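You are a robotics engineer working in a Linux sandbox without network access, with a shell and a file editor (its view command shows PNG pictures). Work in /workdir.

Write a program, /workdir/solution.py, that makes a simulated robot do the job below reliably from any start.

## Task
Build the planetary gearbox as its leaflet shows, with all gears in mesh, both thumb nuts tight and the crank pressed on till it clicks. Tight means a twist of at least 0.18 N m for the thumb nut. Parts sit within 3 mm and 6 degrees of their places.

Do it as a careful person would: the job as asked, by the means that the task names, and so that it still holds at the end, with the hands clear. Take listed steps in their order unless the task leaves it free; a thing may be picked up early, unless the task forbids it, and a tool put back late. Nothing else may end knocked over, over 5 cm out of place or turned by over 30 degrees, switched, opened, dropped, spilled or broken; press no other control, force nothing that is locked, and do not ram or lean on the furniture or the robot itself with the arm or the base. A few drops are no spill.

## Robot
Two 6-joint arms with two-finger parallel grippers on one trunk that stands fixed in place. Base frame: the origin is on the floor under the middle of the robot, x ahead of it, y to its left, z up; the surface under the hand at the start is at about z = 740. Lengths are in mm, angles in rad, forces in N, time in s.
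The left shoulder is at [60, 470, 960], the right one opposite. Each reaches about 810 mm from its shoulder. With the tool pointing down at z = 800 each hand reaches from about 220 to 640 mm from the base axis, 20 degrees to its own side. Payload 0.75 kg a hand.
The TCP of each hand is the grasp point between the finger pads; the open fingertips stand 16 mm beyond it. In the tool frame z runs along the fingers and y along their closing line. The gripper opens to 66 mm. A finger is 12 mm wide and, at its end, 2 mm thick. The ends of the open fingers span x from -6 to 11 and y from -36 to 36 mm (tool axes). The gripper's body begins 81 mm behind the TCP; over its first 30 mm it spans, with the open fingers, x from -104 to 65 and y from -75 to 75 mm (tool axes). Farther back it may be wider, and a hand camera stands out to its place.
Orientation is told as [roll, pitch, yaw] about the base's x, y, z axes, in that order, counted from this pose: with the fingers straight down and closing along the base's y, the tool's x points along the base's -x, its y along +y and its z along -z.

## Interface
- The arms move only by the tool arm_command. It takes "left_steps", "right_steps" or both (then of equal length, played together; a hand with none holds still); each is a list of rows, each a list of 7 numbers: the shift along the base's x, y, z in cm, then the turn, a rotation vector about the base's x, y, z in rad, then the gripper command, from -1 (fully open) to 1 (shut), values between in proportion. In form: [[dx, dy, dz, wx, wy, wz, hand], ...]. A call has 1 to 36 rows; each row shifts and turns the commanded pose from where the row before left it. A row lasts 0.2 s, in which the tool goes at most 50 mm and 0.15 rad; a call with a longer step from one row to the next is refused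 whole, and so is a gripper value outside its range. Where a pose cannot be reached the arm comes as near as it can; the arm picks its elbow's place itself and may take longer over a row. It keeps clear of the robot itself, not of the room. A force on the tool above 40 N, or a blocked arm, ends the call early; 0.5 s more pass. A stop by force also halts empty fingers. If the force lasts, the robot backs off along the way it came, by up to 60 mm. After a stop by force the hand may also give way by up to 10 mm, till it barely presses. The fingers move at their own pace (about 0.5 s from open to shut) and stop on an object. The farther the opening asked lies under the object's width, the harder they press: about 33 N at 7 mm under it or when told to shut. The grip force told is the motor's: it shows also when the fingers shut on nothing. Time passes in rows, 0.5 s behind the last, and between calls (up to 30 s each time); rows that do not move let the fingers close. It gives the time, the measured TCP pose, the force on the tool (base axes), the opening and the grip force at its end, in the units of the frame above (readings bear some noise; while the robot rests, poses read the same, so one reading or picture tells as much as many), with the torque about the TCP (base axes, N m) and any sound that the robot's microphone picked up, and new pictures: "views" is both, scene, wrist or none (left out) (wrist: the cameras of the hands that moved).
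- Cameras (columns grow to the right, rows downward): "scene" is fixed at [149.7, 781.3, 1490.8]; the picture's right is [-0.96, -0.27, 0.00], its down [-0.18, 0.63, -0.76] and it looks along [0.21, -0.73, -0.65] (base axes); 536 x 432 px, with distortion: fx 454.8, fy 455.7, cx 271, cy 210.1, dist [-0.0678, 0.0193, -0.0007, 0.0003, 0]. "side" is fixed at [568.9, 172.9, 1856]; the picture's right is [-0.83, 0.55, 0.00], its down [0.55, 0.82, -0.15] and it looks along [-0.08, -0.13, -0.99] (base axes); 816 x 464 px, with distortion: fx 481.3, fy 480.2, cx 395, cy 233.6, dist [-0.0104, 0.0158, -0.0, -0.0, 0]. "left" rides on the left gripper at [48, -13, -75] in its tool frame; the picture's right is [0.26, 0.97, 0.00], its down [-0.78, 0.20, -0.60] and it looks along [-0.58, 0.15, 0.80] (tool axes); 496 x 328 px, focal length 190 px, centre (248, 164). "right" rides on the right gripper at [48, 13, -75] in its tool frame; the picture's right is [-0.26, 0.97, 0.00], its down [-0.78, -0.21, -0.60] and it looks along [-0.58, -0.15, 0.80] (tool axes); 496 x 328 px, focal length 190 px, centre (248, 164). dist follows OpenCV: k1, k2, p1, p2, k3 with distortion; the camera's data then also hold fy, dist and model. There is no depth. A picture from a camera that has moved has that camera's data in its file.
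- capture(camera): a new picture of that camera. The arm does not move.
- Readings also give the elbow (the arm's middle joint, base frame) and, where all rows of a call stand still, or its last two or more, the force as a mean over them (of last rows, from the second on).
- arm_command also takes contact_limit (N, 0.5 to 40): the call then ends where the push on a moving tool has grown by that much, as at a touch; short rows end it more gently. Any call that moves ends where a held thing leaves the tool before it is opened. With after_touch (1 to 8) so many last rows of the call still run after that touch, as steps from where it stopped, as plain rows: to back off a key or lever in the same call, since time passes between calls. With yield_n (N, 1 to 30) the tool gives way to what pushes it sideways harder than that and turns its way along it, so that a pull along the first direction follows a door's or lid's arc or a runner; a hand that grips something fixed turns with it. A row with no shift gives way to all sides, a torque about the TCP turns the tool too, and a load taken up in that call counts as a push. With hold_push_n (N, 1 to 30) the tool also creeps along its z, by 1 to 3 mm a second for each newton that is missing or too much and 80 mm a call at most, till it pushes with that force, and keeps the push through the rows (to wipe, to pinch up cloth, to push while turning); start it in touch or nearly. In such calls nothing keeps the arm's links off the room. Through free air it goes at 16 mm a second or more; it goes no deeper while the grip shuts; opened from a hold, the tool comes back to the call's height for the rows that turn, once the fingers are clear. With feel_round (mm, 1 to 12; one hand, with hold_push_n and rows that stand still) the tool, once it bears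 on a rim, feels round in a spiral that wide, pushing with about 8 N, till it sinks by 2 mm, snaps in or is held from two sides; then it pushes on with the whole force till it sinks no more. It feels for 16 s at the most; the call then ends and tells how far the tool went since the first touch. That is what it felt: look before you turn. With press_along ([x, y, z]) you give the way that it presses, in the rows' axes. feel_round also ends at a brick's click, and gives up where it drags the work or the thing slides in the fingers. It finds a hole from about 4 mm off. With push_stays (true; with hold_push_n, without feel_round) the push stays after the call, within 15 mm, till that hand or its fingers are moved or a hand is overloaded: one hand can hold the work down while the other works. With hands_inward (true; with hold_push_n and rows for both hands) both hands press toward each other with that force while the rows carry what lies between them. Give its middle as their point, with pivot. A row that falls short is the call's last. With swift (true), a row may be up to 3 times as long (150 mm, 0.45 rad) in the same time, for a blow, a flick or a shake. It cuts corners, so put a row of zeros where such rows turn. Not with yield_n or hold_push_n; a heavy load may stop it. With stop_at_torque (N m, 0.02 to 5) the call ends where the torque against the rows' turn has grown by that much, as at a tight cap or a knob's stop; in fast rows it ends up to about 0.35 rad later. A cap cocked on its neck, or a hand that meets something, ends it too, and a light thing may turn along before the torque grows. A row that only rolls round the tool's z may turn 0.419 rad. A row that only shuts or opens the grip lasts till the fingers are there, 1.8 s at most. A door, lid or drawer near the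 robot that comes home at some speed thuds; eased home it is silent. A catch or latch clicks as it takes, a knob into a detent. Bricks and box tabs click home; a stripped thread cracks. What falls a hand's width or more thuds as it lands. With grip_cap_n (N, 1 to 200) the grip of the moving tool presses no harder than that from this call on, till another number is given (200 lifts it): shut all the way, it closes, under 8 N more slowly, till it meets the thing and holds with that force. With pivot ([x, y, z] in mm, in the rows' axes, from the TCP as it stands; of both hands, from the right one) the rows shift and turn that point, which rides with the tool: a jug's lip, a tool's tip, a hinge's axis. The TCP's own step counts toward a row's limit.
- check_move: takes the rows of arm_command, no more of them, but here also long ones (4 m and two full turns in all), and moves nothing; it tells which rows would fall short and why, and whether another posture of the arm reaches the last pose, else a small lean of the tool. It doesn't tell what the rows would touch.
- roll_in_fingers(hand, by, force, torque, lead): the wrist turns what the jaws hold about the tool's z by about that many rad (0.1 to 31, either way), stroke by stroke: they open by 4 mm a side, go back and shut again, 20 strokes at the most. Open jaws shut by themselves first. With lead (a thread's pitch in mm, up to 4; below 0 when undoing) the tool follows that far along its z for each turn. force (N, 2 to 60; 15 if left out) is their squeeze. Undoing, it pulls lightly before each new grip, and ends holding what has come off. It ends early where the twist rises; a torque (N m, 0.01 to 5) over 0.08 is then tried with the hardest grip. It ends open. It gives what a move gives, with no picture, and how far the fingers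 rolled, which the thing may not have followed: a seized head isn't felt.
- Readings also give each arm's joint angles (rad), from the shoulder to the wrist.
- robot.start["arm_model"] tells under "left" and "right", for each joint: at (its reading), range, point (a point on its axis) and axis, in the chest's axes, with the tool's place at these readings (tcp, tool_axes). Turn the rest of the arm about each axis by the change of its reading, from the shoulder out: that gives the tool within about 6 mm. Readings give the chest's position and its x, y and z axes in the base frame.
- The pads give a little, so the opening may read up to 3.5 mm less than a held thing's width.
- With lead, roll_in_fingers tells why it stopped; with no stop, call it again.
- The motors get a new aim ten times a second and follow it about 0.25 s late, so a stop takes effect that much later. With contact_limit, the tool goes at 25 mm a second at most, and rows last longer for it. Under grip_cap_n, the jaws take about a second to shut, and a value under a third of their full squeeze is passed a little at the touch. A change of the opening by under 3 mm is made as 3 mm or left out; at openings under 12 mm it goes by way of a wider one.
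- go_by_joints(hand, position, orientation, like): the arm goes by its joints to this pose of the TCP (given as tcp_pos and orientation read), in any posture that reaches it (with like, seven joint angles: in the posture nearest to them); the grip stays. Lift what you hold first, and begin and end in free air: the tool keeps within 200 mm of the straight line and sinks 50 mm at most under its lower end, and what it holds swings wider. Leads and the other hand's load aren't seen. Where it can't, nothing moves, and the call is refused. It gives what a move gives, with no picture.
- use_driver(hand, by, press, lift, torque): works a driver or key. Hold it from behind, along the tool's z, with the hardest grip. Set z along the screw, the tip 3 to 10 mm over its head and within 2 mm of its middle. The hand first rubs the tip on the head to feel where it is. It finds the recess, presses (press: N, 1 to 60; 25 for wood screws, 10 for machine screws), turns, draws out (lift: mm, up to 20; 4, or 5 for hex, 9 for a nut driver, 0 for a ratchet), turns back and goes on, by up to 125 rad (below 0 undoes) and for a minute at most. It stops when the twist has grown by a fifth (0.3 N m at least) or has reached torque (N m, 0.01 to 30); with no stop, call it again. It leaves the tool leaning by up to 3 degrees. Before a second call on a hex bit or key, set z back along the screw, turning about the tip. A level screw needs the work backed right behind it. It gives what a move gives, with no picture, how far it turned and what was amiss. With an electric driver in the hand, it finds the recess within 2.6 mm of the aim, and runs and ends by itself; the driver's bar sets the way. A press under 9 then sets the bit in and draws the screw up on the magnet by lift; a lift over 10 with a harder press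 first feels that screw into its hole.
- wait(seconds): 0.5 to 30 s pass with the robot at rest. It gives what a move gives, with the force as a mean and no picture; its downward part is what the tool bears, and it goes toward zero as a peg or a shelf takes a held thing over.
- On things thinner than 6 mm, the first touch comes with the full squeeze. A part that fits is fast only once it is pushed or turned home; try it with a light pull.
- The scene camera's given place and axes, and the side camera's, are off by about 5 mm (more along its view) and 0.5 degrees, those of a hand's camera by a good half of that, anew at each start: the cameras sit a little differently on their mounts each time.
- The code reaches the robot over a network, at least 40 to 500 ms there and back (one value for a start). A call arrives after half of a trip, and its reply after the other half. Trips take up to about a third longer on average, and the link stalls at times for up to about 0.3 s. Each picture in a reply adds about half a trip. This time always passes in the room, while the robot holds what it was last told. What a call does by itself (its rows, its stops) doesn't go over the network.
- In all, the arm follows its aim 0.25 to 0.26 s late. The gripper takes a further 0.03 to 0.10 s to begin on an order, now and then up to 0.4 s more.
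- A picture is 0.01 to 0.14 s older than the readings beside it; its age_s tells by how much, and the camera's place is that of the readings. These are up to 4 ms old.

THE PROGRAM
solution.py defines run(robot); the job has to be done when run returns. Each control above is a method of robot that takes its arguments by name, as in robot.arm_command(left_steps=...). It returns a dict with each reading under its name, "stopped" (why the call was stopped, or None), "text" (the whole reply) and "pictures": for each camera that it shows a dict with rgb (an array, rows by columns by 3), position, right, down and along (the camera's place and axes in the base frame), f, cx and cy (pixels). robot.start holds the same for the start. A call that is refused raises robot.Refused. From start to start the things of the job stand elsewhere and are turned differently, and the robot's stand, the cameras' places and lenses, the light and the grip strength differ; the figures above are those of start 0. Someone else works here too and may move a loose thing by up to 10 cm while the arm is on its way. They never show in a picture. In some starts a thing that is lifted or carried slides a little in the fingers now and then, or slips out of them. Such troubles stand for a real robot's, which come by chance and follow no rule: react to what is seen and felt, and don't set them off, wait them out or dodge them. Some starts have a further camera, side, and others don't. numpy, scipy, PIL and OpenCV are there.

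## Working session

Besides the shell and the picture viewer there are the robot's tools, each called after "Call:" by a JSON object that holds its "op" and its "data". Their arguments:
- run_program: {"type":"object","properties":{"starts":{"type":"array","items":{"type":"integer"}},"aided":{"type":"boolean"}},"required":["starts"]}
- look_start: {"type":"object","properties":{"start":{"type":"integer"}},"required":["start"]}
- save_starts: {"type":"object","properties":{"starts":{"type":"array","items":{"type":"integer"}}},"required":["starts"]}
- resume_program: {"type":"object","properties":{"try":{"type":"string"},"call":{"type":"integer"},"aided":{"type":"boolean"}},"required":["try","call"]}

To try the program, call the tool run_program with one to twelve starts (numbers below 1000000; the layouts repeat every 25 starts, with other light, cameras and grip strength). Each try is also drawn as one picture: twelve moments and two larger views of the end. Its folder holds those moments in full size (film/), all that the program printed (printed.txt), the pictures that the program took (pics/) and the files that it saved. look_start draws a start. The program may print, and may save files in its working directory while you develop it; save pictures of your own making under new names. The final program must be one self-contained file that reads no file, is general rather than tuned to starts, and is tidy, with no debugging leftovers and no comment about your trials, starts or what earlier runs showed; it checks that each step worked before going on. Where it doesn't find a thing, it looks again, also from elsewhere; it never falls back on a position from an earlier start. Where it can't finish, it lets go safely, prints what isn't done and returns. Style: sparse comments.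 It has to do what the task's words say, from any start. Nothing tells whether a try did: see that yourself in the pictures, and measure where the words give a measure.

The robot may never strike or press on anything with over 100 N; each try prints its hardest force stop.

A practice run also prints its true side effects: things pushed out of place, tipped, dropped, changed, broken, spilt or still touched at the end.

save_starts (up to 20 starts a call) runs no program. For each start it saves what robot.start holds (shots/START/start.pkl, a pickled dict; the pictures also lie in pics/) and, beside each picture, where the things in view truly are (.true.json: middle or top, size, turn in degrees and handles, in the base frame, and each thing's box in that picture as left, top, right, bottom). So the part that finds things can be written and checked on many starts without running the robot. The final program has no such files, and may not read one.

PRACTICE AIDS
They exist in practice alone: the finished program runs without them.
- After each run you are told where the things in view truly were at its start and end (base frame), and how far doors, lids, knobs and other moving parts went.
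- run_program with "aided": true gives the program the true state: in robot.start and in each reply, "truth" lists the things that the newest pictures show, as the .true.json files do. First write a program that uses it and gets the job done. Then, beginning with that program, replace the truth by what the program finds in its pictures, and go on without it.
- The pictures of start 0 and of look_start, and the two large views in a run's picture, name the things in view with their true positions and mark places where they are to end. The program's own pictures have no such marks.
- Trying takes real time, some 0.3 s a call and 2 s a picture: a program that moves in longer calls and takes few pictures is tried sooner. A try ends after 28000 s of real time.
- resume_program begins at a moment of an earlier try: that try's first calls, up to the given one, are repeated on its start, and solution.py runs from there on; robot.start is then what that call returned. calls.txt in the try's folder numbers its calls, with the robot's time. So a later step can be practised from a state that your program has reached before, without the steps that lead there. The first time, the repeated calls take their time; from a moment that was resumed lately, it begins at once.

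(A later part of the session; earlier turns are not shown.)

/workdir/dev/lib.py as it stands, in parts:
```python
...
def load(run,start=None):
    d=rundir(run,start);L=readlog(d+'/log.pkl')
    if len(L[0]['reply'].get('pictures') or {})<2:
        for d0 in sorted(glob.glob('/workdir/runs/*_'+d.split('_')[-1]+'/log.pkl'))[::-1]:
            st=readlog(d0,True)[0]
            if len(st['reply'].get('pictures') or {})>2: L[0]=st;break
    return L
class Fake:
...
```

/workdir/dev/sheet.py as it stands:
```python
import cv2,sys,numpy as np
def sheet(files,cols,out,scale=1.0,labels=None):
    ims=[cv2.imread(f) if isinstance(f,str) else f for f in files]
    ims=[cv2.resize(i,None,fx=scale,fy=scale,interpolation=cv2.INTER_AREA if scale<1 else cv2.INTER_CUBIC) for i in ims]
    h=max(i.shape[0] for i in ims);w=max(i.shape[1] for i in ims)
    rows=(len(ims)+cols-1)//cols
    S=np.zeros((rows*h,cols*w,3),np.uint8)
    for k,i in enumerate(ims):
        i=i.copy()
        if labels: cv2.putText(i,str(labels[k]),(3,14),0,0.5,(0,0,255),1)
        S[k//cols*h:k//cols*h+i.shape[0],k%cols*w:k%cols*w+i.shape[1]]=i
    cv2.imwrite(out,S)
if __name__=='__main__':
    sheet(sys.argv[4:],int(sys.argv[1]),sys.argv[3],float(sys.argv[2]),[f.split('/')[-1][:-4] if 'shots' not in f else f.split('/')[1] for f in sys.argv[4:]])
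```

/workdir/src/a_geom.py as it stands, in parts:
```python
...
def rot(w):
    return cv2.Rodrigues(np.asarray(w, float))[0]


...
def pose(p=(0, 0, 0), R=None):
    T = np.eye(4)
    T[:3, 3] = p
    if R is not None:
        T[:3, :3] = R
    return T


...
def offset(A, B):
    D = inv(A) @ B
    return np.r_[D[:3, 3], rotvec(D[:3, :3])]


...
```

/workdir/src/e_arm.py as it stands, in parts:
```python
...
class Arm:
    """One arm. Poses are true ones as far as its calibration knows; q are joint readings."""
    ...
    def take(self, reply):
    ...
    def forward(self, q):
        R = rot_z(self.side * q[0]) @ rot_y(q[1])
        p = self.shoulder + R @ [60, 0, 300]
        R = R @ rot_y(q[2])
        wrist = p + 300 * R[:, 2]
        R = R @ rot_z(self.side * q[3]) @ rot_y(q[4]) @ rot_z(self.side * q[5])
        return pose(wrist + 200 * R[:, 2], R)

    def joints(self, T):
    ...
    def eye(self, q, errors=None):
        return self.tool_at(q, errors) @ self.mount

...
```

```bash
cd /workdir; cat src/f_find.py; cat dev/wrap.py dev/t8.py dev/seg.py dev/lib.py
```

```text
# ---------------------------------------------------------------- finding things

AREA = np.array([[200.0, -700.0], [840.0, 620.0]])
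GRID = 2.5
LEAFLET_HALF = 212.0


def top_view(pic, image, height, box):
    """The image laid on a level plane, with x down the rows, and where that is valid."""
    x, y = (np.arange(a, b, GRID) for a, b in box.T)
    P = np.dstack([*np.meshgrid(x, y, indexing="ij"), np.full((len(x), len(y)), TABLE + height)])
    eye = pic.eye
    Q = apply(inv(eye), P)
    uv = pic.project(Q)
    steep = eye[2, 3] - P[..., 2] > 0.5 * norm(Q, axis=2)
    valid = (steep & (Q[..., 2] > 20) & pic.inside(uv)) * (sample(pic.free, uv) > 0.9)
    return sample(image, uv), valid.astype(np.float32)


def correlate(image, kernel):
    return cv2.filter2D(image, -1, kernel.astype(np.float32), borderType=cv2.BORDER_CONSTANT)


def mean_under(image, valid, kernel, least):
    seen = correlate(valid, kernel)
    return np.where(seen > least * kernel.sum(), correlate(image * valid, kernel) / np.maximum(seen, 1e-3), np.nan)


def grid_round(radius, yaw):
    steps = np.arange(-int(radius / GRID), int(radius / GRID) + 1) * GRID
    return np.dstack([*np.meshgrid(steps, steps, indexing="ij"), np.zeros((len(steps),) * 2)]) @ rot_z(yaw)


@functools.lru_cache(None)
def stencil(name, rest, yaw):
    """Masks of a part from above, and of the table round it."""
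    shape = SHAPES[name]
    flat = grid_round(norm(np.maximum(-shape.low, shape.high)[:2]) + 22, yaw)
    inside = np.any([shape.holds(apply(inv(RESTS[name][rest]), flat + z * UP)) for z in range(2, 30, 2)], 0)
    away = cv2.distanceTransform((~inside).astype(np.uint8), cv2.DIST_L2, 3) * GRID
    return inside, (away > 7) & (away < 16)


def window(mask, pad):
    i, j = np.nonzero(mask)
    return np.s_[max(i.min() - pad, 0):i.max() + pad, max(j.min() - pad, 0):j.max() + pad]


def plate_scores(pic, box):
    """How well the picture's edges follow the base plate's outline, for each yaw."""
    grey, valid = top_view(pic, pic.rgb.mean(2), 5, box)
    valid = cv2.erode(valid, np.ones((3, 3)))
    if valid.any():
        part = window(valid, 15)
        dy, dx = cv2.split(slopes(cv2.GaussianBlur(grey[part], (0, 0), 0.7)))
        edge = ((dx + 1j * dy) ** 2 / (dx ** 2 + dy ** 2 + 0.012 ** 2)) * valid[part]
        for yaw in np.arange(0, PI, 7.5 * DEG):
            x, y, _ = np.abs(grid_round(100, yaw)).transpose(2, 0, 1)
            ends, sides = (np.abs(x - 78) < 5) & (y < 52), (np.abs(y - 55) < 5) & (x < 75)
            along = correlate((edge * np.exp(-2j * yaw)).real.astype(np.float32), 1.0 * ends - sides)
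            yield part, 0, yaw, 1.8 * along / (ends | sides).sum()


def stencil_scores(pic, name, box):
    """How well the picture's paint fills the part's outline with bare table round it."""
    layers = np.dstack([pic.paint(SHAPES[name].paint or "metal"), pic.paint("table")])
    layers, valid = top_view(pic, layers, min(0.6 * SHAPES[name].high[2], 14), box)
    solid = cv2.erode(layers[..., 0] * valid, np.ones((3, 3))) > 0.6
    if solid.sum() > 8:
        part = window(solid, len(stencil(name, 0, 0.0)[0]) // 2)
        paint, table = cv2.split(layers[part])
        yaws = np.arange(0, PERIOD[name], 12 * DEG) if PERIOD[name] > 1 else [0.0]
        for rest, yaw in itertools.product(range(len(RESTS[name])), yaws):
            inside, outside = stencil(name, rest, yaw)
            clutter = mean_under(paint + 0.6 * (1 - table), valid[part], outside, 0.35)
            yield part, rest, yaw, mean_under(paint, valid[part], inside, 0.55) - clutter


def candidates(pic, name, box):
    """Rough footings at which the picture may show such a part."""
    best = np.zeros((*np.ceil((box[1] - box[0]) / GRID).astype(int), 3))
    for part, rest, yaw, score in plate_scores(pic, box) if name == "base" else stencil_scores(pic, name, box):
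        better = score > best[part][..., 0]
        best[part][better] = np.c_[score[better], np.tile([rest, yaw], (better.sum(), 1))]
    clear = int(max(SHAPES[name].high[0], 22) / GRID)
    for _ in range(COUNT[name] + 2):
        i, j = np.unravel_index(best[..., 0].argmax(), best.shape[:2])
        score, rest, yaw = best[i, j]
        if score < 0.45:
            break
        yield flat_pose(*(box[0] + GRID * np.array([i, j])), yaw=yaw), int(rest), score
        best[max(i - clear, 0):i + clear + 1, max(j - clear, 0):j + clear + 1, 0] = 0


class Sighting:
    """A part on the table in one picture; the fit is that of its footing, a level frame."""

    def __init__(self, pic, name, rest, fit):
        self.arm, self.q, self.name, self.rest, self.fit = pic.arm, pic.q, name, rest, fit
        self.weight = max(fit.score - 0.3, 0) * fit.share * min(1.0, 250 / norm(fit.T[:3, 3]))

    @property
    def T(self):
        return self.arm.eye(self.q) @ self.fit.T

    @property
    def spot(self):
        """Where the line of sight meets the table."""
        eye, p = self.arm.eye(self.q)[:3, 3], self.T[:3, 3]
        return (eye + (p - eye) * (eye[2] - TABLE) / (eye[2] - p[2]))[:2]


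def sight(pic, name, footing, rest, doubt, reaches=(7, 4, 2), screens=()):
    """The best fit of a part near that footing; doubt is that of its height, in mm."""
    parts, back = [(SHAPES[name], RESTS[name][rest])], inv(pic.eye)
    spread = [20, 20, doubt, doubt * 0.006, doubt * 0.006, 0.3]
    starts = [flat_pose(0, 0, 0, a) for a in ((0, -0.17, 0.17) if PERIOD[name] == PI / 6 else (0,))]
    if name == "bearing":
        starts += [pose(polar(3, a)) for a in np.arange(4) * PI / 2]
    screens = [(shape, back @ T) for shape, T in screens]
    fits = [fit_pose(pic, parts, back @ footing @ start, spread, screens, reaches, back @ on_table(footing) @ start) for start in starts]
    return Sighting(pic, name, rest, max(fits, key=lambda fit: fit.score))


def detect(pic, names, doubt, near=None, within=320.0):
    centre = pic.eye[:2, 3] if near is None else near[:2]
    box = np.clip([centre - within, centre + within], *AREA)
    for name in names:
        for footing, rest, rough in candidates(pic, name, box):
            seen = sight(pic, name, footing, rest, doubt)
            seen.weight *= min(rough, 0.8) / 0.8
            if seen.weight > 0.03:
                yield seen


def gather(sightings, gate):
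    """Groups sightings by part, the best supported group first."""
    groups = []
    for seen in sorted(sightings, key=lambda s: -s.weight):
        spot = seen.spot
        for group, centre in groups:
            if group[0].name == seen.name and norm(spot - centre) < gate:
                group.append(seen)
                break
        else:
            groups.append(([seen], spot))
    return sorted((group for group, _ in groups), key=lambda group: -sum(s.weight for s in group))


def choose(groups, wanted):
    """The best groups, so many of each name, that don't stand in one another. Painted parts go first."""
    chosen = []
    for group in sorted(groups, key=lambda g: g[0].name in ("sun", "bearing")):
        name, T = group[0].name, group[0].T
        if sum(g[0].name == name for g in chosen) < wanted.get(name, 0) and not any(overlap(name, T, g[0].name, g[0].T) for g in chosen):
            chosen.append(group)
    return chosen


def overlap(name, T, other, U):
    def covers(name, T, point):
        p = apply(inv(T), point)[:2]
        return ((p > SHAPES[name].low[:2] - 8) & (p < SHAPES[name].high[:2] + 8)).all()
    return covers(name, T, U[:3, 3]) or covers(other, U, T[:3, 3])


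def calibrate(arms, groups, rounds=4):
    """Finds the arms' errors from groups of sightings of parts that stood still. Gives their footings."""
    m = len(Arm.DOUBT)
    places = np.array([[*g[0].spot, yaw_of(g[0].T)] for g in groups])
    for k in range(rounds):
        size = m * len(arms) + places.size
        H = np.diag(np.r_[np.tile(Arm.DOUBT, len(arms)), np.tile([100, 100, 1.0], len(groups))] ** -2.0)
        b = -H @ np.r_[np.concatenate([arm.errors for arm in arms]), np.zeros(places.size)]
        for i, group in enumerate(groups):
            for seen in (s for s in group if s.rest == group[0].rest):
                arm, T = seen.arm, seen.T
                twist = wrap(yaw_of(T) - places[i, 2], PERIOD[seen.name] or 1e-9)
                r = offset(flat_pose(*places[i, :2], yaw=yaw_of(T) - twist), T)
                J = np.zeros((6, size))
                first = m * arms.index(arm)
                for j, step in enumerate(np.diag(Arm.DOUBT * 1e-3)):
                    J[:, first + j] = offset(T, arm.eye(seen.q, arm.errors + step) @ seen.fit.T) / step[j]
                first = m * len(arms) + 3 * i
                J[:3, first:first + 2], J[5, first + 2] = -T[:2, :3].T, -1
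                local = np.r_[np.full(3, 0.6 + 0.004 * norm(seen.fit.T[:3, 3])), np.full(3, 0.4 * DEG)]
                W = np.linalg.inv(np.linalg.inv(seen.fit.info * 40 / seen.fit.count + 1e-6 * np.eye(6)) + np.diag(local ** 2))
                W /= 1 + (r @ W @ r) / (12 * 4 ** max(rounds - 2 - k, 0))
                H += J.T @ W @ J
                b -= J.T @ W @ r
        step = np.linalg.solve(H, b)
        for a, arm in enumerate(arms):
            arm.errors = arm.errors + step[m * a:m * a + m]
        places += step[m * len(arms):].reshape(-1, 3)
    return [flat_pose(x, y, yaw=yaw) for x, y, yaw in places]


def find_leaflet(pics):
    """The middle of the leaflet's lower edge, with x pointing behind it, or None."""
    views = [top_view(pic, pic.paint("paper"), 0, AREA) for pic in pics]
    seen = sum(valid for _, valid in views)
    paper = (sum(image * valid for image, valid in views) / np.maximum(seen, 1))[int(350 / GRID):]
    best = 0.25, None
    for yaw in np.arange(-40, 41, 2) * DEG:
        x, y, _ = grid_round(LEAFLET_HALF + 35, yaw).transpose(2, 0, 1)
        on = (x > 0) & (x < 22) & (np.abs(y) < LEAFLET_HALF)
        off = (x > -25) & (x < 10) & (np.abs(y) < LEAFLET_HALF + 25) & ~on
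        score = correlate(paper, on / on.sum() - off / off.sum())
        i, j = np.unravel_index(score.argmax(), score.shape)
        if score[i, j] > best[0]:
            best = score[i, j], flat_pose(*(AREA[0] + [350, 0] + GRID * np.array([i, j])), yaw=yaw)
    return best[1]


# ======== dev only ========
import pickle, time, os, traceback, sys
np.set_printoptions(precision=2, suppress=True, linewidth=200)
LOG = []
def rec(kind, **kw):
    if not OUT: OUT.append(open('log.pkl','wb'))
    LOG.append(dict(kind=kind, **kw));pickle.dump(LOG[-1],OUT[0]);del LOG[:-60]
OUT=[]
class Proxy:
    def __init__(s, robot):
        s._r, s.start, s.Refused, s.n, s.truth, s.t = robot, robot.start, robot.Refused, 0, {}, 0
    def __getattr__(s, name):
        f = getattr(s._r, name)
        def call(**kw):
            r = f(**kw); s.n += 1; s.t = r.get('t', s.t)
            rec('call', name=name, args=kw, reply=r, n=s.n)
            return r
        return call
_go = Arm.go
def go(self, *poses, **kw):
    b = dict(q0=self.q.copy(), aim0=self.aim.copy(), lag=self.lag.copy(), want=self.solve(poses[-1]))
    out = _go(self, *poses, **kw)
    rec('go', hand=self.name, q=self.q.copy(), aim=self.aim.copy(), miss=self.tool[:3, 3] - poses[-1][:3, 3], free=kw.get('free', True) and not out, **b)
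    return out
Arm.go = go
def dump():
    OUT[0].flush()

NAMES={'gearbox base':'base','thrust bearing':'bearing','pulley carrier':'green','geared carrier':'red','ring gear':'ring','planet gear':'planet','sun gear':'sun','bridge bar':'bridge','thumb nut':'nut','hand crank':'crank'}
def truth(name, near):
    for e in LOG[::-1][:40]:
        T=[t for t in (e.get('reply') or {}).get('truth') or [] if NAMES.get(t['name'])==name and norm(np.array(t['centre'])-near)<40]
        if T:
            t=min(T,key=lambda t:norm(np.array(t['centre'])-near));return f"{t['centre']} yaw {t['yaw']} tilt {t['tilt']} z {t['foot_top_z']}"
_fit=fit_pose
def fit_pose(pic, parts, T, spread, screens=(), *a, **kw):
    f=_fit(pic, parts, T, spread, screens, *a, **kw)
    nm=lambda s:next((n for n in SHAPES if SHAPES[n] is s),'?')
    if DEBUG[0]: rec('fit',n=PROXY[0].n,who=sys._getframe(1).f_code.co_name,parts=[(nm(s),p) for s,p in parts],T0=T,T=f.T,score=f.score,share=f.share,count=f.count,info=f.info,spread=spread,screens=[(nm(s),p) for s,p in screens],eye=pic.eye if pic.arm else None,mount=pic.arm.mount if pic.arm else None)
    return f
DEBUG=[False];PROXY=[None]
def save_state(B,tag=''):
    keep=B.robot
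    class P(pickle.Pickler):
        def persistent_id(s,o):
            if o is keep: return 'robot'
            if isinstance(o,Shape): return next(n for n in SHAPES if SHAPES[n] is o)
        def reducer_override(s,o):
            if type(o).__name__ in CLASSES and type(o) is globals()[type(o).__name__]:
                return dict,([('__cls',type(o).__name__)],),None,None,iter((k,v) for k,v in o.__dict__.items() if k!='reply')
            return NotImplemented
    P(open(f'state{keep.n}.pkl','wb')).dump(B)
CLASSES=('Bench','Job','Arm','Part','Sighting','Fit','Grasp')
def load_state(path,robot):
    class U(pickle.Unpickler):
        def persistent_load(s,i): return robot if i=='robot' else SHAPES[i]
    memo={}
    def fix(o):
        if id(o) in memo: return memo[id(o)][1]
        if isinstance(o,dict) and '__cls' in o:
            n=object.__new__(globals()[o['__cls']]);memo[id(o)]=(o,n)
            for k,v in o.items():
                if k!='__cls': setattr(n,k,fix(v))
            return n
        if isinstance(o,list): return [fix(v) for v in o]
        if isinstance(o,tuple): return tuple(fix(v) for v in o)
        if isinstance(o,dict): return {k:fix(v) for k,v in o.items()}
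        return o
    return fix(U(open(path,'rb')).load())
def hook(cls,name,after=None,before=None):
    f=getattr(cls,name)
    def g(self,*a,**k):
        if before: before(self,*a,**k)
        r=f(self,*a,**k)
        if after: after(self,r,*a,**k)
        return r
    setattr(cls,name,g)
LINES=[];SHORT=[]
def note(*a,loud=False):
    s=f'[{PROXY[0].n}] '+' '.join(str(x) for x in a);LINES.append(s);rec('note',text=s,n=PROXY[0].n)
    open('notes.txt','a').write(s+'\n')
    if loud: SHORT.append(s)
def r1(x): return np.round(x,1)
hook(Bench,'pick',lambda B,r,p,g:note('pick',p.name,g.arm.name,'lean',round(g.lean/DEG),'at',r1(p.T[:3,3]),'w',g.arm.width,'cost',r1(g.cost)))
hook(Bench,'put',lambda B,r,a,T,o:note('put',r1(T[:3,3])))
hook(Bench,'search',lambda B,r,*a:note('search',len(B.parts),[n for n in COUNT if len(B.named(n))!=COUNT[n]],loud=len(B.parts)!=17))
hook(Bench,'lower',lambda B,r,a,T:note('lower',a.held and a.held.name,'short',r1(r),'miss',r1(a.miss(T)[:2]),'F',a.force))
hook(Job,'insert',lambda B,r,p,g:note('inserted',p.name,r1((inv(B.base.T)@g.arm.tool@g.arm.carried)[:3,3]-r[:3,3])))
hook(Job,'standing_off',lambda B,r,a,p:note('stands',p.name,r1(r),truth(p.name,p.middle),loud=abs(r-6*(p.name=='nut'))>2.5))
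_t=Job.tighten
def tighten(arm,drag):
    r=_t(arm,drag);note('tighten',round(r,2),'drag',round(drag,2));return r
Job.tighten=staticmethod(tighten)
_ch=Bench.check_hold
def check_hold(B,arm,pic):
    g=arm.gripped;_ch(B,arm,pic)
    if arm.gripped is not g: d=offset(pose([2.6,0,12]),arm.gripped@inv(g)@pose([2.6,0,12]));note('slid',arm.held.name,r1(d[:3]),r1(d[3:]/DEG),loud=True)
Bench.check_hold=check_hold
_play=Arm.play
def play(self,aims,still=1,**o):
    r=_play(self,aims,still,**o)
    if r and 'torque grew' not in r: note('STOP',r[:130],loud='feel_round' not in o)
    if 'feel_round' in o: note('feel',[l for l in self.reply['text'].split('\n') if 'first touch' in l],r is None,loud=False);SHORT.append(f'[{PROXY[0].n}] feel '+self.held.name)
    if self.reply.get('heard'): note('heard',self.reply['heard'],self.force,loud=True)
    return r
Arm.play=play
_init=Trouble.__init__
Trouble.__init__=lambda s,m:(note('TROUBLE',m,loud=isinstance(m,str)),_init(s,m))[1]
FIRST=[0];RESUME=[None]
def run(robot):
    robot=PROXY[0]=Proxy(robot);rec('start',reply=robot.start)
    try:
        job=load_state(RESUME[0],robot) if RESUME[0] else Job(robot)
        if RESUME[0]: robot.n=int(RESUME[0].split('state')[-1][:-4]);DEBUG[0]=True
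        to_do=[("finding the parts",job.survey),*job.steps()]
        try:
            for k in range(getattr(job,'k',0),len(to_do)):
                note('STEP',k,to_do[k][0]);job.attempt(to_do[k][1]);DEBUG[0]=True;job.k=k+1;save_state(job)
                if k==0: note('crank',[(p.rest,r1(p.T[:2,3]),round(yaw_of(p.T)/DEG)) for p in job.named('crank')],'leaflet',r1(job.leaflet[0]),r1(job.leaflet[-23]))
            SHORT.append('DONE')
        except Trouble as e: SHORT.append(f'FAILED at {to_do[k][0]}: {e}')
        job.retire()
    finally:
        dump();print(' | '.join(SHORT)[-900:])
exec(open('/workdir/dev/fits.py').read().split("if __name__")[0])
# python3 dev/seg.py RUN:START A B [name]: calls, misses, truth
L=load(*sys.argv[1].split(':'));a,b=int(sys.argv[2]),int(sys.argv[3]);name=sys.argv[4] if len(sys.argv)>4 else None
np.set_printoptions(precision=1)
n=0
for e in L:
    if e['kind']=='call': n=e['n']
    if not a<=n<=b: continue
    if e['kind']=='call':
        r=e['reply']
        if e['name']=='capture':
            T=[t for t in r.get('truth') or [] if NAMES.get(t['name'])==name]
            print(n,'look',[(t['centre'],t['yaw'],t['tilt']) for t in T][:6])
        else:
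            h='left' if 'left_steps' in e['args'] else 'right'
            print(n,h[0],r[h+'_tcp_pos'],'F',r[h+'_ft_force'],'w',r[h+'_gripper_width'],(r['stopped'] or '')[30:70],r.get('heard') or '')
    elif e['kind']=='go': print('     miss',e['miss'],'q1 %.3f'%e['q'][1])
    elif e['kind']=='fit' and e['who'] in('sight','<listcomp>') and e['eye'] is not None: print('     ',e['parts'][0][0],'%.2f %.2f'%(e['score'],e['share']),(e['eye']@e['T'])[:3,3])
    elif e['kind']=='note': print('  >>',e['text'][:110])
import sys,glob,pickle,os,time,json
sys.path.insert(0,'/workdir/dev')
exec(''.join(open(f).read() for f in sorted(glob.glob('/workdir/src/[a-z]_*.py'))))
from sheet import sheet
np.set_printoptions(precision=2,suppress=True,linewidth=200)
_s=open('/workdir/dev/ov.py').read()
exec(_s[_s.index('NAMES='):_s.index('def dark_free')])
def rundir(run,start=None): return sorted(glob.glob(f'/workdir/runs/{int(run):03d}_start'+('*' if start is None else str(start))))[0]
def readlog(path,first=False):
    L=[];f=open(path,'rb')
    while True:
        try: e=pickle.load(f)
        except (EOFError,pickle.UnpicklingError): return L
        if isinstance(e,list): return e
        L.append(e)
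        if first: return L
def load(run,start=None):
    d=rundir(run,start);L=readlog(d+'/log.pkl')
    if len(L[0]['reply'].get('pictures') or {})<2:
        for d0 in sorted(glob.glob('/workdir/runs/*_'+d.split('_')[-1]+'/log.pkl'))[::-1]:
            st=readlog(d0,True)[0]
            if len(st['reply'].get('pictures') or {})>2: L[0]=st;break
    return L
class Fake:
    def __init__(s,start): s.start=start
def replay(L):
    """arms and the pictures they took"""
    st=L[0]['reply'];arms={h:Arm(Fake(st),h) for h in('left','right')}
    for h,a in arms.items(): a.find_mount([st['pictures'][h]])
    pics=[]
    for e in L:
        if e['kind']=='call':
            r=e['reply']
            if 'left_tcp_pos' in r:
                for a in arms.values(): a.take(r)
            for h in arms:
                if h in (r.get('pictures') or {}):
                    p=arms[h].view(r['pictures'][h]);p.truth=r.get('truth');p.n=e['n'];pics.append(p)
    return arms,pics
def masked(pic):
    im=pic.raw[:,:,::-1].astype(np.uint8).copy()
    cs,_=cv2.findContours((pic.free<.5).astype(np.uint8),cv2.RETR_LIST,cv2.CHAIN_APPROX_SIMPLE)
    cv2.drawContours(im,cs,-1,(255,0,255),1);return im
```

```bash
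cd /workdir; for s in 1 2 3; do echo == $s; grep -n -A60 'STEP 15' runs/031_start$s/notes.txt | cut -c1-150 | head -48; done
```

```text
== 1
92:[665] STEP 15 the nut
93-[673] pick nut left lean 0 at [474.8 326.  739.9] w 24.4 cost 1.0
94-[689] lower nut short -1.3 miss [-0.4  0.1] F [ 0.6 -1.5  7.6]
95-[689] inserted nut [ 0.4 -0.3  4.7]
96-[694] stands nut 5.7 [420.0, 17.0, 832.0] yaw 180.0 tilt 0 z [825.0, 839.0]
97-[694] STEP 16 tightening a nut
98-[835] tighten 0.2 drag 0.06
99-[846] tighten 0.28 drag 0.06
100-[849] STEP 17 the nut
101-[862] pick nut left lean 0 at [559.1 323.7 739.8] w 22.9 cost 1.1
102-[874] lower nut short -1.4 miss [-0.8 -0.3] F [-1.5  1.4  5.8]
103-[874] inserted nut [ 0.9 -0.1  4.6]
104-[879] stands nut 4.4 [305.0, -15.0, 832.0] yaw 4.0 tilt 0 z [825.0, 839.0]
105-[879] STEP 18 tightening a nut
106-[896] TROUBLE the base isn't where it was
107-[938] search 17 []
108-[956] TROUBLE the base isn't where it was
109-[999] search 17 []
110-[1017] TROUBLE the base isn't where it was
111-[1060] search 17 []
112-[1074] TROUBLE the nut wasn't gripped
113-[1117] search 17 []
114-[1135] TROUBLE the base isn't where it was
115-[1135] TROUBLE the base isn't where it was
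== 2
101:[665] STEP 15 the nut
102-[677] pick nut left lean 0 at [447.1 442.8 739.1] w 24.8 cost 1.0
103-[696] lower nut short 3.5 miss [-0.4  1.4] F [-2.2  3.   6. ]
104-[696] inserted nut [-0.1 -1.6  9.5]
105-[701] stands nut 5.2 [405.0, 16.0, 832.0] yaw -130.0 tilt 0 z [825.0, 839.0]
106-[701] STEP 16 tightening a nut
107-[818] tighten 0.13 drag 0.06
108-[842] tighten 0.19 drag 0.07
109-[855] tighten 0.27 drag 0.06
110-[858] STEP 17 the nut
111-[868] pick nut left lean -22 at [640.  166.  739.3] w 24.2 cost 3.2
112-[874] lower nut short -1.2 miss [-0.8 -0. ] F [-4.4  1.2  0.5]
113-[877] put [543. 250. 740.]
114-[890] pick nut left lean 0 at [543.4 250.7 739.6] w 23.5 cost 1.1
115-[906] lower nut short -2.2 miss [1.1 0.7] F [-1.1  1.5  3.6]
116-[906] inserted nut [-1.3 -0.1  3.7]
117-[911] stands nut 5.1 [288.0, -22.0, 832.0] yaw -41.0 tilt 0 z [825.0, 839.0]
118-[911] STEP 18 tightening a nut
119-[927] TROUBLE the base isn't where it was
120-[969] search 17 []
121-[987] TROUBLE the base isn't where it was
122-[1029] search 17 []
123-[1084] TROUBLE the base isn't where it was
124-[1126] search 17 []
125-[1144] TROUBLE the base isn't where it was
126-[1186] search 17 []
127-[1222] tighten 0.17 drag 0.08
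128-[1245] tighten 0.34 drag 0.07
129-[1248] STEP 19 the crank
130-[1262] pick crank right lean -44 at [505.6 -54.8 754. ] w 52.7 cost 6.2
131-[1268] lower crank short 1.6 miss [ 1.6 -7.4] F [-0.8  1.1  8.3]
132-[1271] put [ 393.  -170.   743.5]
133-[1283] pick crank right lean 0 at [ 389.9 -158.3  740.4] w 22.8 cost 1.3
134-[1309] lower crank short -0.6 miss [-1.3 -1. ] F [3.  6.2 4.2]
135-[1309] inserted crank [1.6 0.7 0.3]
136-[1314] stands crank 0.7 None
137-[1314] STEP 20 pressing the crank on
138-[1330] lower None short 0.7 miss [0.2 0.4] F [-4.2 -7.8  5.3]
139-[1335] heard snap [-0.5 -1.2 23.2]
== 3
99:[815] STEP 15 the nut
100-[825] pick nut left lean 0 at [465.8 286.4 738.9] w 23.1 cost 1.0
101-[843] lower nut short -1.7 miss [-0.7  0.9] F [ 0.3 -0.7  4. ]
102-[843] inserted nut [-0.2 -1.2  4.3]
103-[848] stands nut 4.6 [388.0, 47.0, 832.0] yaw 9.0 tilt 0 z [825.0, 839.0]
104-[848] STEP 16 tightening a nut
105-[975] tighten 0.28 drag 0.05
106-[978] STEP 17 the nut
107-[989] pick nut left lean 0 at [573.  272.3 739.5] w 24.7 cost 1.2
108-[1005] lower nut short 8.0 miss [-0.8  1.8] F [ 0.2 -0.2  1.4]
109-[1006] feel ['the left tool went since the first touch: [-9.7, 5.6, -0.4]'] True
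110-[1006] inserted nut [-3.3  8.6  4.3]
111-[1010] TROUBLE the base isn't where it was
112-[1051] search 17 []
113-[1051] TROUBLE the nut wasn't found
114-[1093] search 17 []
115-[1093] TROUBLE the nut wasn't found
116-[1135] search 17 []
117-[1135] TROUBLE the nut wasn't found
118-[1177] search 17 []
119-[1177] TROUBLE the nut wasn't found
120-[1177] TROUBLE the nut wasn't found
```

```bash
cd /workdir; python3 dev/seg.py 31:1 695 730 base | cut -c1-130; echo; python3 dev/seg.py 31:1 880 897 base | cut -c1-130
```

```text
695 l [420.2, 14.5, 864.4] F [-0.5, 1.5, 2.1] w 39.4  
     miss [ 0.5 -0.1 -2.7] q1 0.952
696 look [([362.0, -5.0, 786.0], -159.0, 0)]
697 l [419.4, 16.4, 839.0] F [-0.1, 0.9, -0.3] w 39.4  
     miss [-0.9  0.6 -6.6] q1 0.971
698 look [([362.0, -5.0, 786.0], -159.0, 0)]
699 l [418.8, 13.9, 848.3] F [7.1, -9.4, -1.8] w 39.4  
     miss [-0.5 -2.6  6.5] q1 0.949
700 l [417.8, 16.1, 844.6] F [-3.5, 4.4, 1.0] w 39.4  
     miss [-1.5 -0.4  2.8] q1 0.952
701 l [420.3, 15.5, 844.4] F [-6.8, 7.4, 0.2] w 39.4  
     miss [ 1.  -1.   2.6] q1 0.951
702 l [418.9, 16.5, 843.8] F [-6.4, 7.2, 0.4] w 39.4  
     miss [-0.4 -0.   2. ] q1 0.954
703 l [419.5, 15.8, 843.1] F [-1.4, 1.8, 2.0] w 39.4  
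     miss [ 0.2 -0.7  1.3] q1 0.955
704 l [418.5, 16.0, 843.2] F [0.9, -2.2, -0.6] w 39.4  
705 l [418.9, 16.2, 844.0] F [-1.1, 2.1, 0.6] w 24.9  
706 l [418.0, 15.2, 843.2] F [3.4, -4.9, 3.6] w 24.9  
707 l [418.0, 15.2, 843.2] F [-0.2, -1.1, 0.9] w 24.9  
708 l [418.3, 14.9, 843.3] F [0.3, -1.9, -1.0] w 38.9  
709 l [419.2, 14.5, 850.5] F [4.8, -6.3, -0.8] w 38.9  
     miss [ 0.9 -0.4  3.2] q1 0.939
710 l [420.7, 15.5, 843.8] F [0.4, 0.6, 0.1] w 38.9  
711 l [420.2, 16.8, 843.0] F [-6.0, 7.5, 0.5] w 38.9  
     miss [ 0.9  0.2 -2.8] q1 0.978
712 look [([363.0, -4.0, 786.0], -159.0, 0)]
713 l [418.7, 14.9, 842.9] F [8.4, -8.5, -1.1] w 38.9  
     miss [-0.6 -2.1  1. ] q1 0.949
714 l [419.0, 18.0, 841.6] F [-7.0, 8.3, 1.0] w 38.9  
     miss [-0.3  1.  -0.3] q1 0.951
715 l [420.0, 17.0, 841.6] F [-0.1, 0.7, 0.3] w 38.9  
     miss [ 0.7 -0.  -0.3] q1 0.955
716 l [418.9, 16.9, 843.3] F [8.1, -9.3, -1.4] w 38.9  
     miss [-0.4 -0.1  1.4] q1 0.958
717 l [419.4, 16.4, 843.1] F [2.5, -3.3, -1.3] w 38.9  
     miss [ 0.1 -0.6  1.2] q1 0.957
718 l [419.4, 16.8, 840.1] F [5.5, -7.2, -0.9] w 38.9  
719 l [419.6, 16.7, 840.0] F [6.7, -8.3, 1.0] w 23.2  
720 l [417.2, 18.3, 840.1] F [-6.9, 6.7, -0.2] w 22.9  
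721 l [418.1, 17.7, 839.3] F [2.0, -2.4, -0.3] w 22.9  
722 l [418.8, 18.4, 838.8] F [6.0, -6.2, 0.1] w 38.9  
723 l [419.0, 19.0, 842.9] F [0.8, -0.3, -3.9] w 38.9  
     miss [0.2 0.6 0.1] q1 0.944
724 l [419.8, 19.1, 843.1] F [0.3, -1.3, -0.5] w 38.9  
725 l [418.5, 20.0, 838.1] F [4.2, -7.2, -0.5] w 38.9  
     miss [-0.8  3.  -7.8] q1 0.951
726 look [([363.0, -3.0, 786.0], -158.0, 0)]
727 l [420.1, 19.2, 851.2] F [8.0, -9.7, -0.5] w 38.9  
     miss [ 1.1 -0.1  9. ] q1 0.921
728 l [418.3, 19.7, 849.8] F [-3.2, 3.8, 1.2] w 38.9  
     miss [-0.7  0.4  7.6] q1 0.924
729 l [418.8, 19.2, 842.6] F [-6.9, 8.9, 1.0] w 38.9  
     miss [-0.2 -0.1  0.4] q1 0.942
730 l [418.0, 19.9, 838.1] F [5.8, -6.6, -0.7] w 38.9  

880 l [310.1, 453.1, 948.6] F [0.8, 0.2, -0.6] w 29.9  
     miss [6.4 2.6 9.1] q1 -0.302
881 r [291.0, -8.0, 862.7] F [-3.4, -7.3, -0.4] w 37.7  
     miss [-10.7   3.3  -5.4] q1 0.658
882 look [([361.0, 11.0, 786.0], -155.0, 0)]
883 r [300.3, -10.7, 839.4] F [0.7, 3.1, -0.3] w 37.7  
     miss [-1.2  0.8 -7.1] q1 0.665
884 look [([361.0, 11.0, 786.0], -155.0, 0)]
885 r [300.4, -10.9, 847.0] F [-2.7, -6.3, 0.6] w 37.7  
     miss [0.3 0.1 4.4] q1 0.665
886 r [300.3, -10.8, 845.0] F [-4.2, -5.9, 0.8] w 37.7  
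     miss [0.2 0.1 2.4] q1 0.672
887 r [300.2, -11.3, 843.7] F [-3.7, -5.7, 1.0] w 37.7  
     miss [ 0.1 -0.4  1.1] q1 0.677
888 r [300.3, -11.1, 843.9] F [-1.0, -0.8, -1.2] w 37.7  
889 r [301.2, -11.5, 844.0] F [1.5, 2.4, -0.3] w 22.9  
890 r [295.6, -8.7, 843.3] F [1.3, 5.2, 0.5] w 23.2  
891 r [295.8, -8.6, 843.3] F [2.2, 4.6, -1.7] w 23.2  
892 r [294.3, -7.8, 843.2] F [0.5, 2.4, -0.9] w 39.1  
893 r [292.7, -5.8, 853.9] F [2.3, 3.8, -3.0] w 39.1  
     miss [-1.8  1.9  6.5] q1 0.660
894 r [300.0, -7.5, 843.2] F [1.2, 0.9, 0.0] w 39.1  
895 r [300.2, -9.6, 835.8] F [2.9, 3.8, -1.7] w 39.1  
     miss [  0.1   1.3 -10.7] q1 0.701
896 look [([355.0, 12.0, 786.0], -159.0, 0)]
  >> [896] TROUBLE the base isn't where it was
897 r [306.2, -448.9, 951.1] F [3.8, 0.0, 0.7] w 39.1  
     miss [ 2.4 -3.4 11.9] q1 -0.307
```

```bash
cd /workdir; cat > dev/jt.py <<'EOF'
exec(open('/workdir/dev/lib.py').read())
L=load(*sys.argv[1].split(':'));a,b=int(sys.argv[2]),int(sys.argv[3])
arms={h:Arm(Fake(L[0]['reply']),h) for h in('left','right')}
np.set_printoptions(precision=0)
n=0;prev=None
f=lambda v:' '.join('%5.0f'%x for x in v)
for e in L:
    if e['kind']=='call': n=e['n']
    if not a<=n<=b: continue
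    if e['kind']=='call' and e['name']=='arm_command':
        h='left' if 'left_steps' in e['args'] else 'right';A=arms[h];A.take(e['reply'])
        print(n,h[0],'q',f(A.q*1e3),'w',A.width)
    elif e['kind']=='go': print('      q-aim',f((e['q']-e['aim'])*1e3),'| lag',f(e['lag'].mean(0)*1e3),'| play',f((e['lag'][0]-e['lag'][1])*500))
EOF
python3 dev/jt.py 31:1 881 896;  python3 dev/jt.py 31:1 695 730
```

```text
881 r q  1098   658  1246    24  1227    24 w 37.7
      q-aim    -3    20    52    -2   -23     1 | lag   -22    23    48     8   -28   -28 | play     5    15     6     2     3     3
883 r q  1080   665  1318    25  1104 -2492 w 37.7
      q-aim    11     6    88   -15   -87     9 | lag    -3    33    46     2   -21    -7 | play     5    15     6     2     3     3
885 r q  1077   665  1289    33  1149 -2498 w 37.7
      q-aim    11    -8   105   -19   -93    13 | lag     4    23    84   -10   -76     3 | play     5    15     6     2     3     3
886 r q  1075   672  1285    40  1153 -2505 w 37.7
      q-aim    10    -9   106   -16   -96     9 | lag     4    17    90   -13   -81     6 | play     6    17     7     3     5     4
887 r q  1074   677  1280    40  1160 -2506 w 37.7
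      q-aim     4    -9   105   -13   -94     5 | lag     4    14    93   -13   -85     6 | play     5    18     7     3     5     4
888 r q  1074   677  1278    40  1161 -2506 w 37.7
889 r q  1073   677  1278    39  1161 -2504 w 22.9
890 r q  1070   680  1277    81  1163  2460 w 23.2
891 r q  1062   678  1282   102  1157  2437 w 23.2
892 r q  1063   678  1282   111  1157  2438 w 39.1
893 r q  1054   660  1281   146  1167  2407 w 39.1
      q-aim    -4    17   106    23   -92   -30 | lag     4    12    95   -13   -86     6 | play     5    19     7     3     5     4
894 r q  1075   707  1225    49  1211 -1416 w 39.1
895 r q  1077   701  1262    37  1165 -2501 w 39.1
      q-aim     1    16    95   -14   -99     5 | lag     4     7    96   -13   -86    -6 | play     5    17     7     3     5     8
695 l q   907   952   687   -14  1491     4 w 39.4
      q-aim     5    23   -11    -6     4    -8 | lag    -0    39   -13    -3    12    -4 | play     6    16     7     1     4     6
697 l q   901   971   736    -0  1434  2500 w 39.4
      q-aim     4    33    -9     1     1    -6 | lag    -0    39    -6    -4     2    -3 | play     6    16     7     1     4     6
699 l q   905   949   748    -3  1425  2494 w 39.4
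      q-aim    -5    54   -16     7     5     1 | lag    -2    47    -3     1    -2    -1 | play     6    16     7     1     4     6
700 l q   905   952   755    -5  1427  2492 w 39.4
      q-aim     6    24   -12     6     9   -13 | lag    -1    44    -5     3    -1    -2 | play     5    15     7     2     5     5
701 l q   904   951   757   -10  1415  2500 w 39.4
      q-aim     6    20     5     3    -1    -7 | lag    -0    42    -5     3     1    -4 | play     6    15     7     2     5     6
702 l q   904   954   754    -8  1425  2500 w 39.4
      q-aim     7    20     3    -1    -3     5 | lag     0    39    -4     2    -1    -3 | play     6    16     7     2     4     5
703 l q   904   955   753    -8  1421  2500 w 39.4
      q-aim     7    20    -5    -1     3     6 | lag     0    38    -4     2    -0    -2 | play     6    17     7     2     4     6
704 l q   904   953   758    -6  1421  2498 w 39.4
705 l q   903   956   749    -3  1428  2498 w 24.9
706 l q   907   952   759   -10  1418 -2491 w 24.9
707 l q   907   952   759   -10  1418 -2493 w 24.9
708 l q   907   952   759    -9  1416 -2494 w 38.9
709 l q   907   939   760   -10  1418 -2493 w 38.9
      q-aim     1    45    11    -0   -13    -0 | lag     1    37    -4     1    -1    -1 | play     6    17     7     2     4     6
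710 l q   902   975   712    -5  1453  1312 w 38.9
711 l q   900   978   710    -3  1461  2497 w 38.9
      q-aim     4    43   -32     4    20    -7 | lag     1    34    -1     1    -4    -1 | play     6    16     7     2     5     6
713 l q   906   949   766    -8  1408  2498 w 38.9
      q-aim    -4    63   -31     5    12    -1 | lag    -2    53   -31     5    19    -1 | play     6    16     7     2     5     6
714 l q   902   951   767    -6  1417  2497 w 38.9
      q-aim     6    30   -10     3     2    -2 | lag     1    49   -25     4    10    -1 | play     6    16     7     2     5     6
715 l q   902   955   758    -7  1418  2499 w 38.9
      q-aim    -6    33   -16     6     1    -6 | lag     1    48   -22     4     8    -1 | play     6    16     7     2     5     6
716 l q   903   958   748    -6  1432  2497 w 38.9
      q-aim    -5    67   -41     5    14     5 | lag     1    48   -23     4     8    -1 | play     6    16     7     2     5     6
717 l q   903   957   749    -8  1427  2499 w 38.9
      q-aim     1    68   -44     5    23    -5 | lag     1    49   -27     4    12    -1 | play     6    16     7     2     4     6
718 l q   903   956   761    -8  1414  2499 w 38.9
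719 l q   903   956   762   -10  1413  2500 w 23.2
720 l q   906   949   775   -11  1414 -2498 w 22.9
721 l q   905   950   777   -13  1407 -2500 w 22.9
722 l q   906   948   781   -18  1403 -2500 w 38.9
723 l q   906   944   776   -21  1414 -2499 w 38.9
      q-aim     1    66   -22     1    10     0 | lag     1    50   -30     4    15    -0 | play     6    17     7     2     5     6
724 l q   901   955   753   -10  1432  1307 w 38.9
725 l q   900   951   778    -5  1413  2489 w 38.9
      q-aim     4    34     3     4    -7   -15 | lag     1    50   -30     4    15    -0 | play     6    17     7     2     5     6
727 l q   900   921   791    -8  1405  2496 w 38.9
      q-aim    -9    46    -6     6     1   -14 | lag    -2    50    -9     5     1    -7 | play     6    17     7     2     5     6
728 l q   902   924   791    -9  1411  2498 w 38.9
      q-aim    -7    10    11     2    -3   -13 | lag    -2    42    -5     5    -1    -8 | play     6    14     6     2     4     6
729 l q   901   942   780    -8  1411  2496 w 38.9
      q-aim     5    19     4     2     5    -3 | lag    -2    35    -2     4    -0    -7 | play     6    16     7     2     4     6
730 l q   901   942   796    -6  1397  2496 w 38.9
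```

```bash
cd /workdir; cat > dev/cmd.py <<'EOF'
exec(open('/workdir/dev/lib.py').read())
from scipy.optimize import least_squares
f=lambda v:' '.join('%5.0f'%x for x in v)
def segments(L,h):
    A=Arm(Fake(L[0]['reply']),h);segs=[dict(why='start',T=A.reading.copy(),n=0,obs=[])];d=np.zeros(3);R=np.eye(3);last=None
    for e in L:
        if e['kind']=='call' and e['name']=='arm_command' and h+'_steps' in e['args']:
            A.take(e['reply']);n=e['n']
            if e['reply']['stopped'] or 'hold_push_n' in e['args']:
                segs.append(dict(why=(e['reply']['stopped'] or 'push')[:70],T=A.reading.copy(),n=n,obs=[]));d=np.zeros(3);R=np.eye(3);continue
            for r in e['args'][h+'_steps']: d=d+10*np.array(r[:3]);R=rot(r[3:6])@R
        elif e['kind']=='go' and e['hand']==h and e['free']:
            dq=e['q']-e['q0'];segs[-1]['obs'].append((d.copy(),R.copy(),e['q'],np.sign(dq)*(np.abs(dq)>0.01),n))
    return A,segs
if __name__=='__main__':
  for rs in sys.argv[1:]:
    L=load(*rs.split(':'))
    for h in('left','right'):
        A,segs=segments(L,h)
        for s in segs:
            if len(s['obs'])<5: continue
            def res(x):
                return np.array([q-A.joints(pose(s['T'][:3,3]+x[:3]+d,R@rot(x[3:]*1e-3)@s['T'][:3,:3]))-A.SAG-way*-A.PLAY for d,R,q,way,n in s['obs']])*1e3
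            o=least_squares(lambda x:res(x).ravel(),np.zeros(6),loss='soft_l1',f_scale=8)
            dq=A.joints(s['T'])-A.joints(pose(s['T'][:3,3]+o.x[:3],rot(o.x[3:]*1e-3)@s['T'][:3,:3]))
            print(rs,h[0],s['n'],s['why'][-28:],len(s['obs']),'| off',f(o.x),'| q-cmd',f(dq*1e3),'| rms',f(res(o.x).std(0)))
EOF
python3 dev/cmd.py 31:1 31:2 31:3
```

```text
31:1 l 0 start 151 | off     2    -2    10   -21   -14    -4 | q-cmd     1    14    13    -1    -1     5 | rms     5    16    15     3     9     6
31:1 l 808 grew by the amount asked; th 74 | off     4    -4    13   -30   -19    16 | q-cmd     2    21     4    -4     9   -13 | rms     3    11     6     2     5     5
31:1 r 0 start 133 | off    -1     1     9    17   -15     2 | q-cmd    -3    16     7     1     0    -2 | rms     4    13     8     4     6     5
31:1 r 345  bears again, or is held fro 114 | off     3     4    15    28   -15     1 | q-cmd     1    25    -0    -2     6     2 | rms     4    12     8     3     5     5
31:1 r 627  bears again, or is held fro 18 | off     2     4    13    24   -16    -0 | q-cmd    -1    19     6     1     3    -1 | rms     3    15    10     2     5     5
31:1 r 660  bears again, or is held fro 89 | off     5     5    13    27   -15     5 | q-cmd     2    11    22    -3    -2     8 | rms     6    11     8     3     5     5
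31:2 l 0 start 56 | off     1    -1    10   -19   -17    -1 | q-cmd    -0    16     7     2     1     0 | rms     4    16     7     3     5     5
31:2 l 254 bears again, or is held from 153 | off     4    -5     9   -23   -16    -5 | q-cmd     0    14     7     3     7     5 | rms     4    15     8     3     6     8
31:2 l 799 grew by the amount asked; th 88 | off     1    -4    14   -24   -16     5 | q-cmd    -2    26    -1    -2     5    -7 | rms     4    13     6     2     5     5
31:2 r 0 start 128 | off     0    -1     8    20   -13     4 | q-cmd     2    17     1    -2     5     6 | rms     4    13     9     3     5     5
31:2 r 379  bears again, or is held fro 42 | off     4     4    12    22   -15    -1 | q-cmd     1    17     9     1     1    -1 | rms     5    14     6     2     5     5
31:2 r 634  bears again, or is held fro 119 | off     4     5    12    25   -15     1 | q-cmd     2    10    22    -1    -3     2 | rms     5    14    18     3     9     6
31:2 r 1197  grew by the amount asked; t 64 | off     1     5    10    20    -9     8 | q-cmd    -2    14    12    -0    -4     5 | rms     5    13     8     6     5     6
31:3 l 0 start 139 | off     0    -2    10   -19   -17    -1 | q-cmd    -3    13    13     3    -0    -2 | rms     5    14    13     4     7     6
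31:3 l 953 grew by the amount asked; th 23 | off     3    -5    13   -27   -15     3 | q-cmd     1    19     9    -6     1    -1 | rms     5    10     6     2     5     5
31:3 l 1006 push 46 | off    -6     0     4     9     6    -8 | q-cmd    -9     8    -1    -2   -18    -1 | rms     4    10    10     3     6     5
31:3 r 0 start 189 | off    -0    -1     6    10   -15     0 | q-cmd     0    13     5     2    -0     1 | rms     4    15     8     3     6     5
31:3 r 412  bears again, or is held fro 115 | off     3     4    12    22   -18     1 | q-cmd    -1    21     2     2     5    -0 | rms     4    14     7     3     5     4
31:3 r 656 push 41 | off    -0    -1     7    13    -5     2 | q-cmd     2    24   -22    -3    11     5 | rms     4    14     8     3     6     5
31:3 r 719 push 18 | off     3    -5     7    -1    -6    -6 | q-cmd     7    20   -15     6    -3     0 | rms     3     9     9     3     5     4
31:3 r 744 push 16 | off    -7     8     7    25    -6    26 | q-cmd   -16    14    -3    -8    11    13 | rms     4    12     8     2     5     3
31:3 r 767  bears again, or is held fro 73 | off     1     4    13    27   -16     4 | q-cmd    -2    26    -4    -1     9     3 | rms     4    13     8     3     5     5
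```

```bash
cd /workdir; cat > dev/cmd2.py <<'EOF'
exec(open('/workdir/dev/cmd.py').read().split("if __name__")[0])
import scipy.sparse as sp
rows=[];S=[]
for rs in sys.argv[1:]:
    L=load(*rs.split(':'))
    for h in('left','right'):
        A,segs=segments(L,h)
        for s in segs:
            if len(s['obs'])<5: continue
            x0=offset(pose(s['T'][:3,3]),pose(A.forward(A.joints(s['T'])-A.SAG)[:3,3]))[:3];R0=A.forward(A.joints(s['T'])-A.SAG)[:3,:3]
            S.append((rs,h,s['n'],s['why'][-20:],A.joints(s['T']),A,s['T'][:3,3]+x0,R0))
            for d,R,q,way,n in s['obs']:
                g=lambda x:A.joints(pose(s['T'][:3,3]+x0+x[:3]+d,R@rot(x[3:]*1e-3)@R0))
                c=g(np.zeros(6));J=np.array([g(e*0.1)-c for e in np.eye(6)]).T*10
                rows.append((len(S)-1,J*1e3,(q-c)*1e3,q,way,A.side))
    del L
def feats(q,way,j):
    r2=60*np.cos(q[1])+300*np.sin(q[1]);r3=300*np.sin(q[1]+q[2]);r5=np.sin(q[1]+q[2]+q[4])
    return np.array([1,way[j],(r2-250)/100,(r3-250)/100,r5,np.cos(q[5]),np.sin(q[5])])
nf=7;N=6*len(S)+6*nf
M=np.zeros((6*len(rows),N));y=np.zeros(6*len(rows));sig=np.tile([4,12,7,3,5,5.],len(rows))
for i,(k,J,r,q,way,side) in enumerate(rows):
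    M[6*i:6*i+6,6*k:6*k+6]=J;y[6*i:6*i+6]=r
    for j in range(6): M[6*i+j,6*len(S)+j*nf:6*len(S)+(j+1)*nf]=feats(q,way,j)
w=1/sig
for _ in range(5):
    x=np.linalg.lstsq(M*w[:,None],y*w,rcond=None)[0];r=y-M@x;w=1/sig/np.sqrt(1+(r/sig/2)**2)
print('const way r2 r3 r5 cos6 sin6');print(x[6*len(S):].reshape(6,nf).round(1))
r=r.reshape(-1,6);W=np.array([z[4] for z in rows])
print('rms moved',[round(1.48*np.median(np.abs(r[W[:,j]!=0,j])),1) for j in range(6)],'still',[round(r[W[:,j]==0,j].std(),1) for j in range(6)])
for k,(rs,h,n,why,q,A,p,R0) in enumerate(S):
    o=x[6*k:6*k+6];print(rs,h[0],n,why,'off',f(o),'q-cmd',f((q-A.joints(pose(p+o[:3],rot(o[3:]*1e-3)@R0)))*1e3))
EOF
python3 dev/cmd2.py 31:1 31:2 31:3
```

```text
const way r2 r3 r5 cos6 sin6
[[     0.7     -4.4     -0.4      0.7      1.      -0.4      0.2]
 [    23.6    -10.6      6.4      6.5     -9.3     -2.2      0.6]
 [     5.8     -5.1     -0.7      4.1     12.9      0.9     -1.9]
 [     0.7     -0.8      0.      -1.3      0.2     -1.2      1.1]
 [     0.7     -0.6      0.4     -0.4     -0.5      1.       0.6]
 [-42248.3     -4.      -0.2      0.7      3.8      1.6     -0. ]]
rms moved [np.float64(2.2), np.float64(6.3), np.float64(6.9), np.float64(3.1), np.float64(5.3), np.float64(4.8)] still [np.float64(4.6), np.float64(14.5), np.float64(9.4), np.float64(2.9), np.float64(5.6), np.float64(5.2)]
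31:1 l 0 start off     1     0    -1  -217   230 42244 q-cmd     2    18     8    -0     4  1739
31:1 l 808 the amount asked; th off     1    -0    -1 -1366   606 42238 q-cmd     1    16    16     0    -2  1719
31:1 r 0 start off    -0     0    -1   261   445 -42243 q-cmd    -1    20     4    -0     5  1735
31:1 r 345 gain, or is held fro off    -0    -1     1   153  3000 -42141 q-cmd     1    25     2     0     3  1735
31:1 r 627 gain, or is held fro off    -0    -0    -0   378  2827 -42151 q-cmd    -0    21     6     0     2  1735
31:1 r 660 gain, or is held fro off     2     1    -1   716  2892 -42139 q-cmd     3    10    24     0    -5  1741
31:2 l 0 start off     1     1    -2   -73   332 42246 q-cmd     2    20     3    -0     6  1737
31:2 l 254 ain, or is held from off     1     1    -3  -571  1498 42213 q-cmd     2    16     4    -0     9  1741
31:2 l 799 the amount asked; th off    -1     1     0  -306   647 42247 q-cmd    -1    27    -3     0     6  1727
31:2 r 0 start off     1    -1    -4   152   216 -42243 q-cmd     3    23    -7    -0    13  1741
31:2 r 379 gain, or is held fro off     1    -1    -1  -973  1955 -42192 q-cmd     2    19     6    -0     3  1736
31:2 r 634 gain, or is held fro off     2     1    -1  -671     4 -42243 q-cmd     2    11    21     0    -3  1736
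31:2 r 1197  the amount asked; t off    -1    -1    -1 -1725 -1490 -42180 q-cmd    -2    22     1    -0     6  1740
31:3 l 0 start off    -0    -0    -2  -206   192 42247 q-cmd    -1    20     5    -0     5  1733
31:3 l 953 the amount asked; th off    -1    -0     1  -314  -769 42243 q-cmd    -1    22     8     0    -0 -4554
31:3 l 1006 push off    -7     4   -10  -115   811 42231 q-cmd    -8    41   -66    -1    54  1736
31:3 r 0 start off     1    -1    -4   273   265 -42246 q-cmd     3    21    -4    -0    13  1738
31:3 r 412 gain, or is held fro off    -0    -1    -1  -922  1841 -42196 q-cmd     0    23     0    -0     6 -4547
31:3 r 656 push off    -3    -5    -5  -204  1447 -42220 q-cmd     1    37   -40    -1    32 -4544
31:3 r 719 push off     1    -9    -5   853  2269 -42184 q-cmd    11    42   -50    -2    37  1741
31:3 r 744 push off    -9     5    -4 -3214    65 -42098 q-cmd   -18    22    -7    -1    15  1744
31:3 r 767 gain, or is held fro off    -1    -1    -1 -3766  -649 -42071 q-cmd    -1    24    -3    -0     8  1738
```

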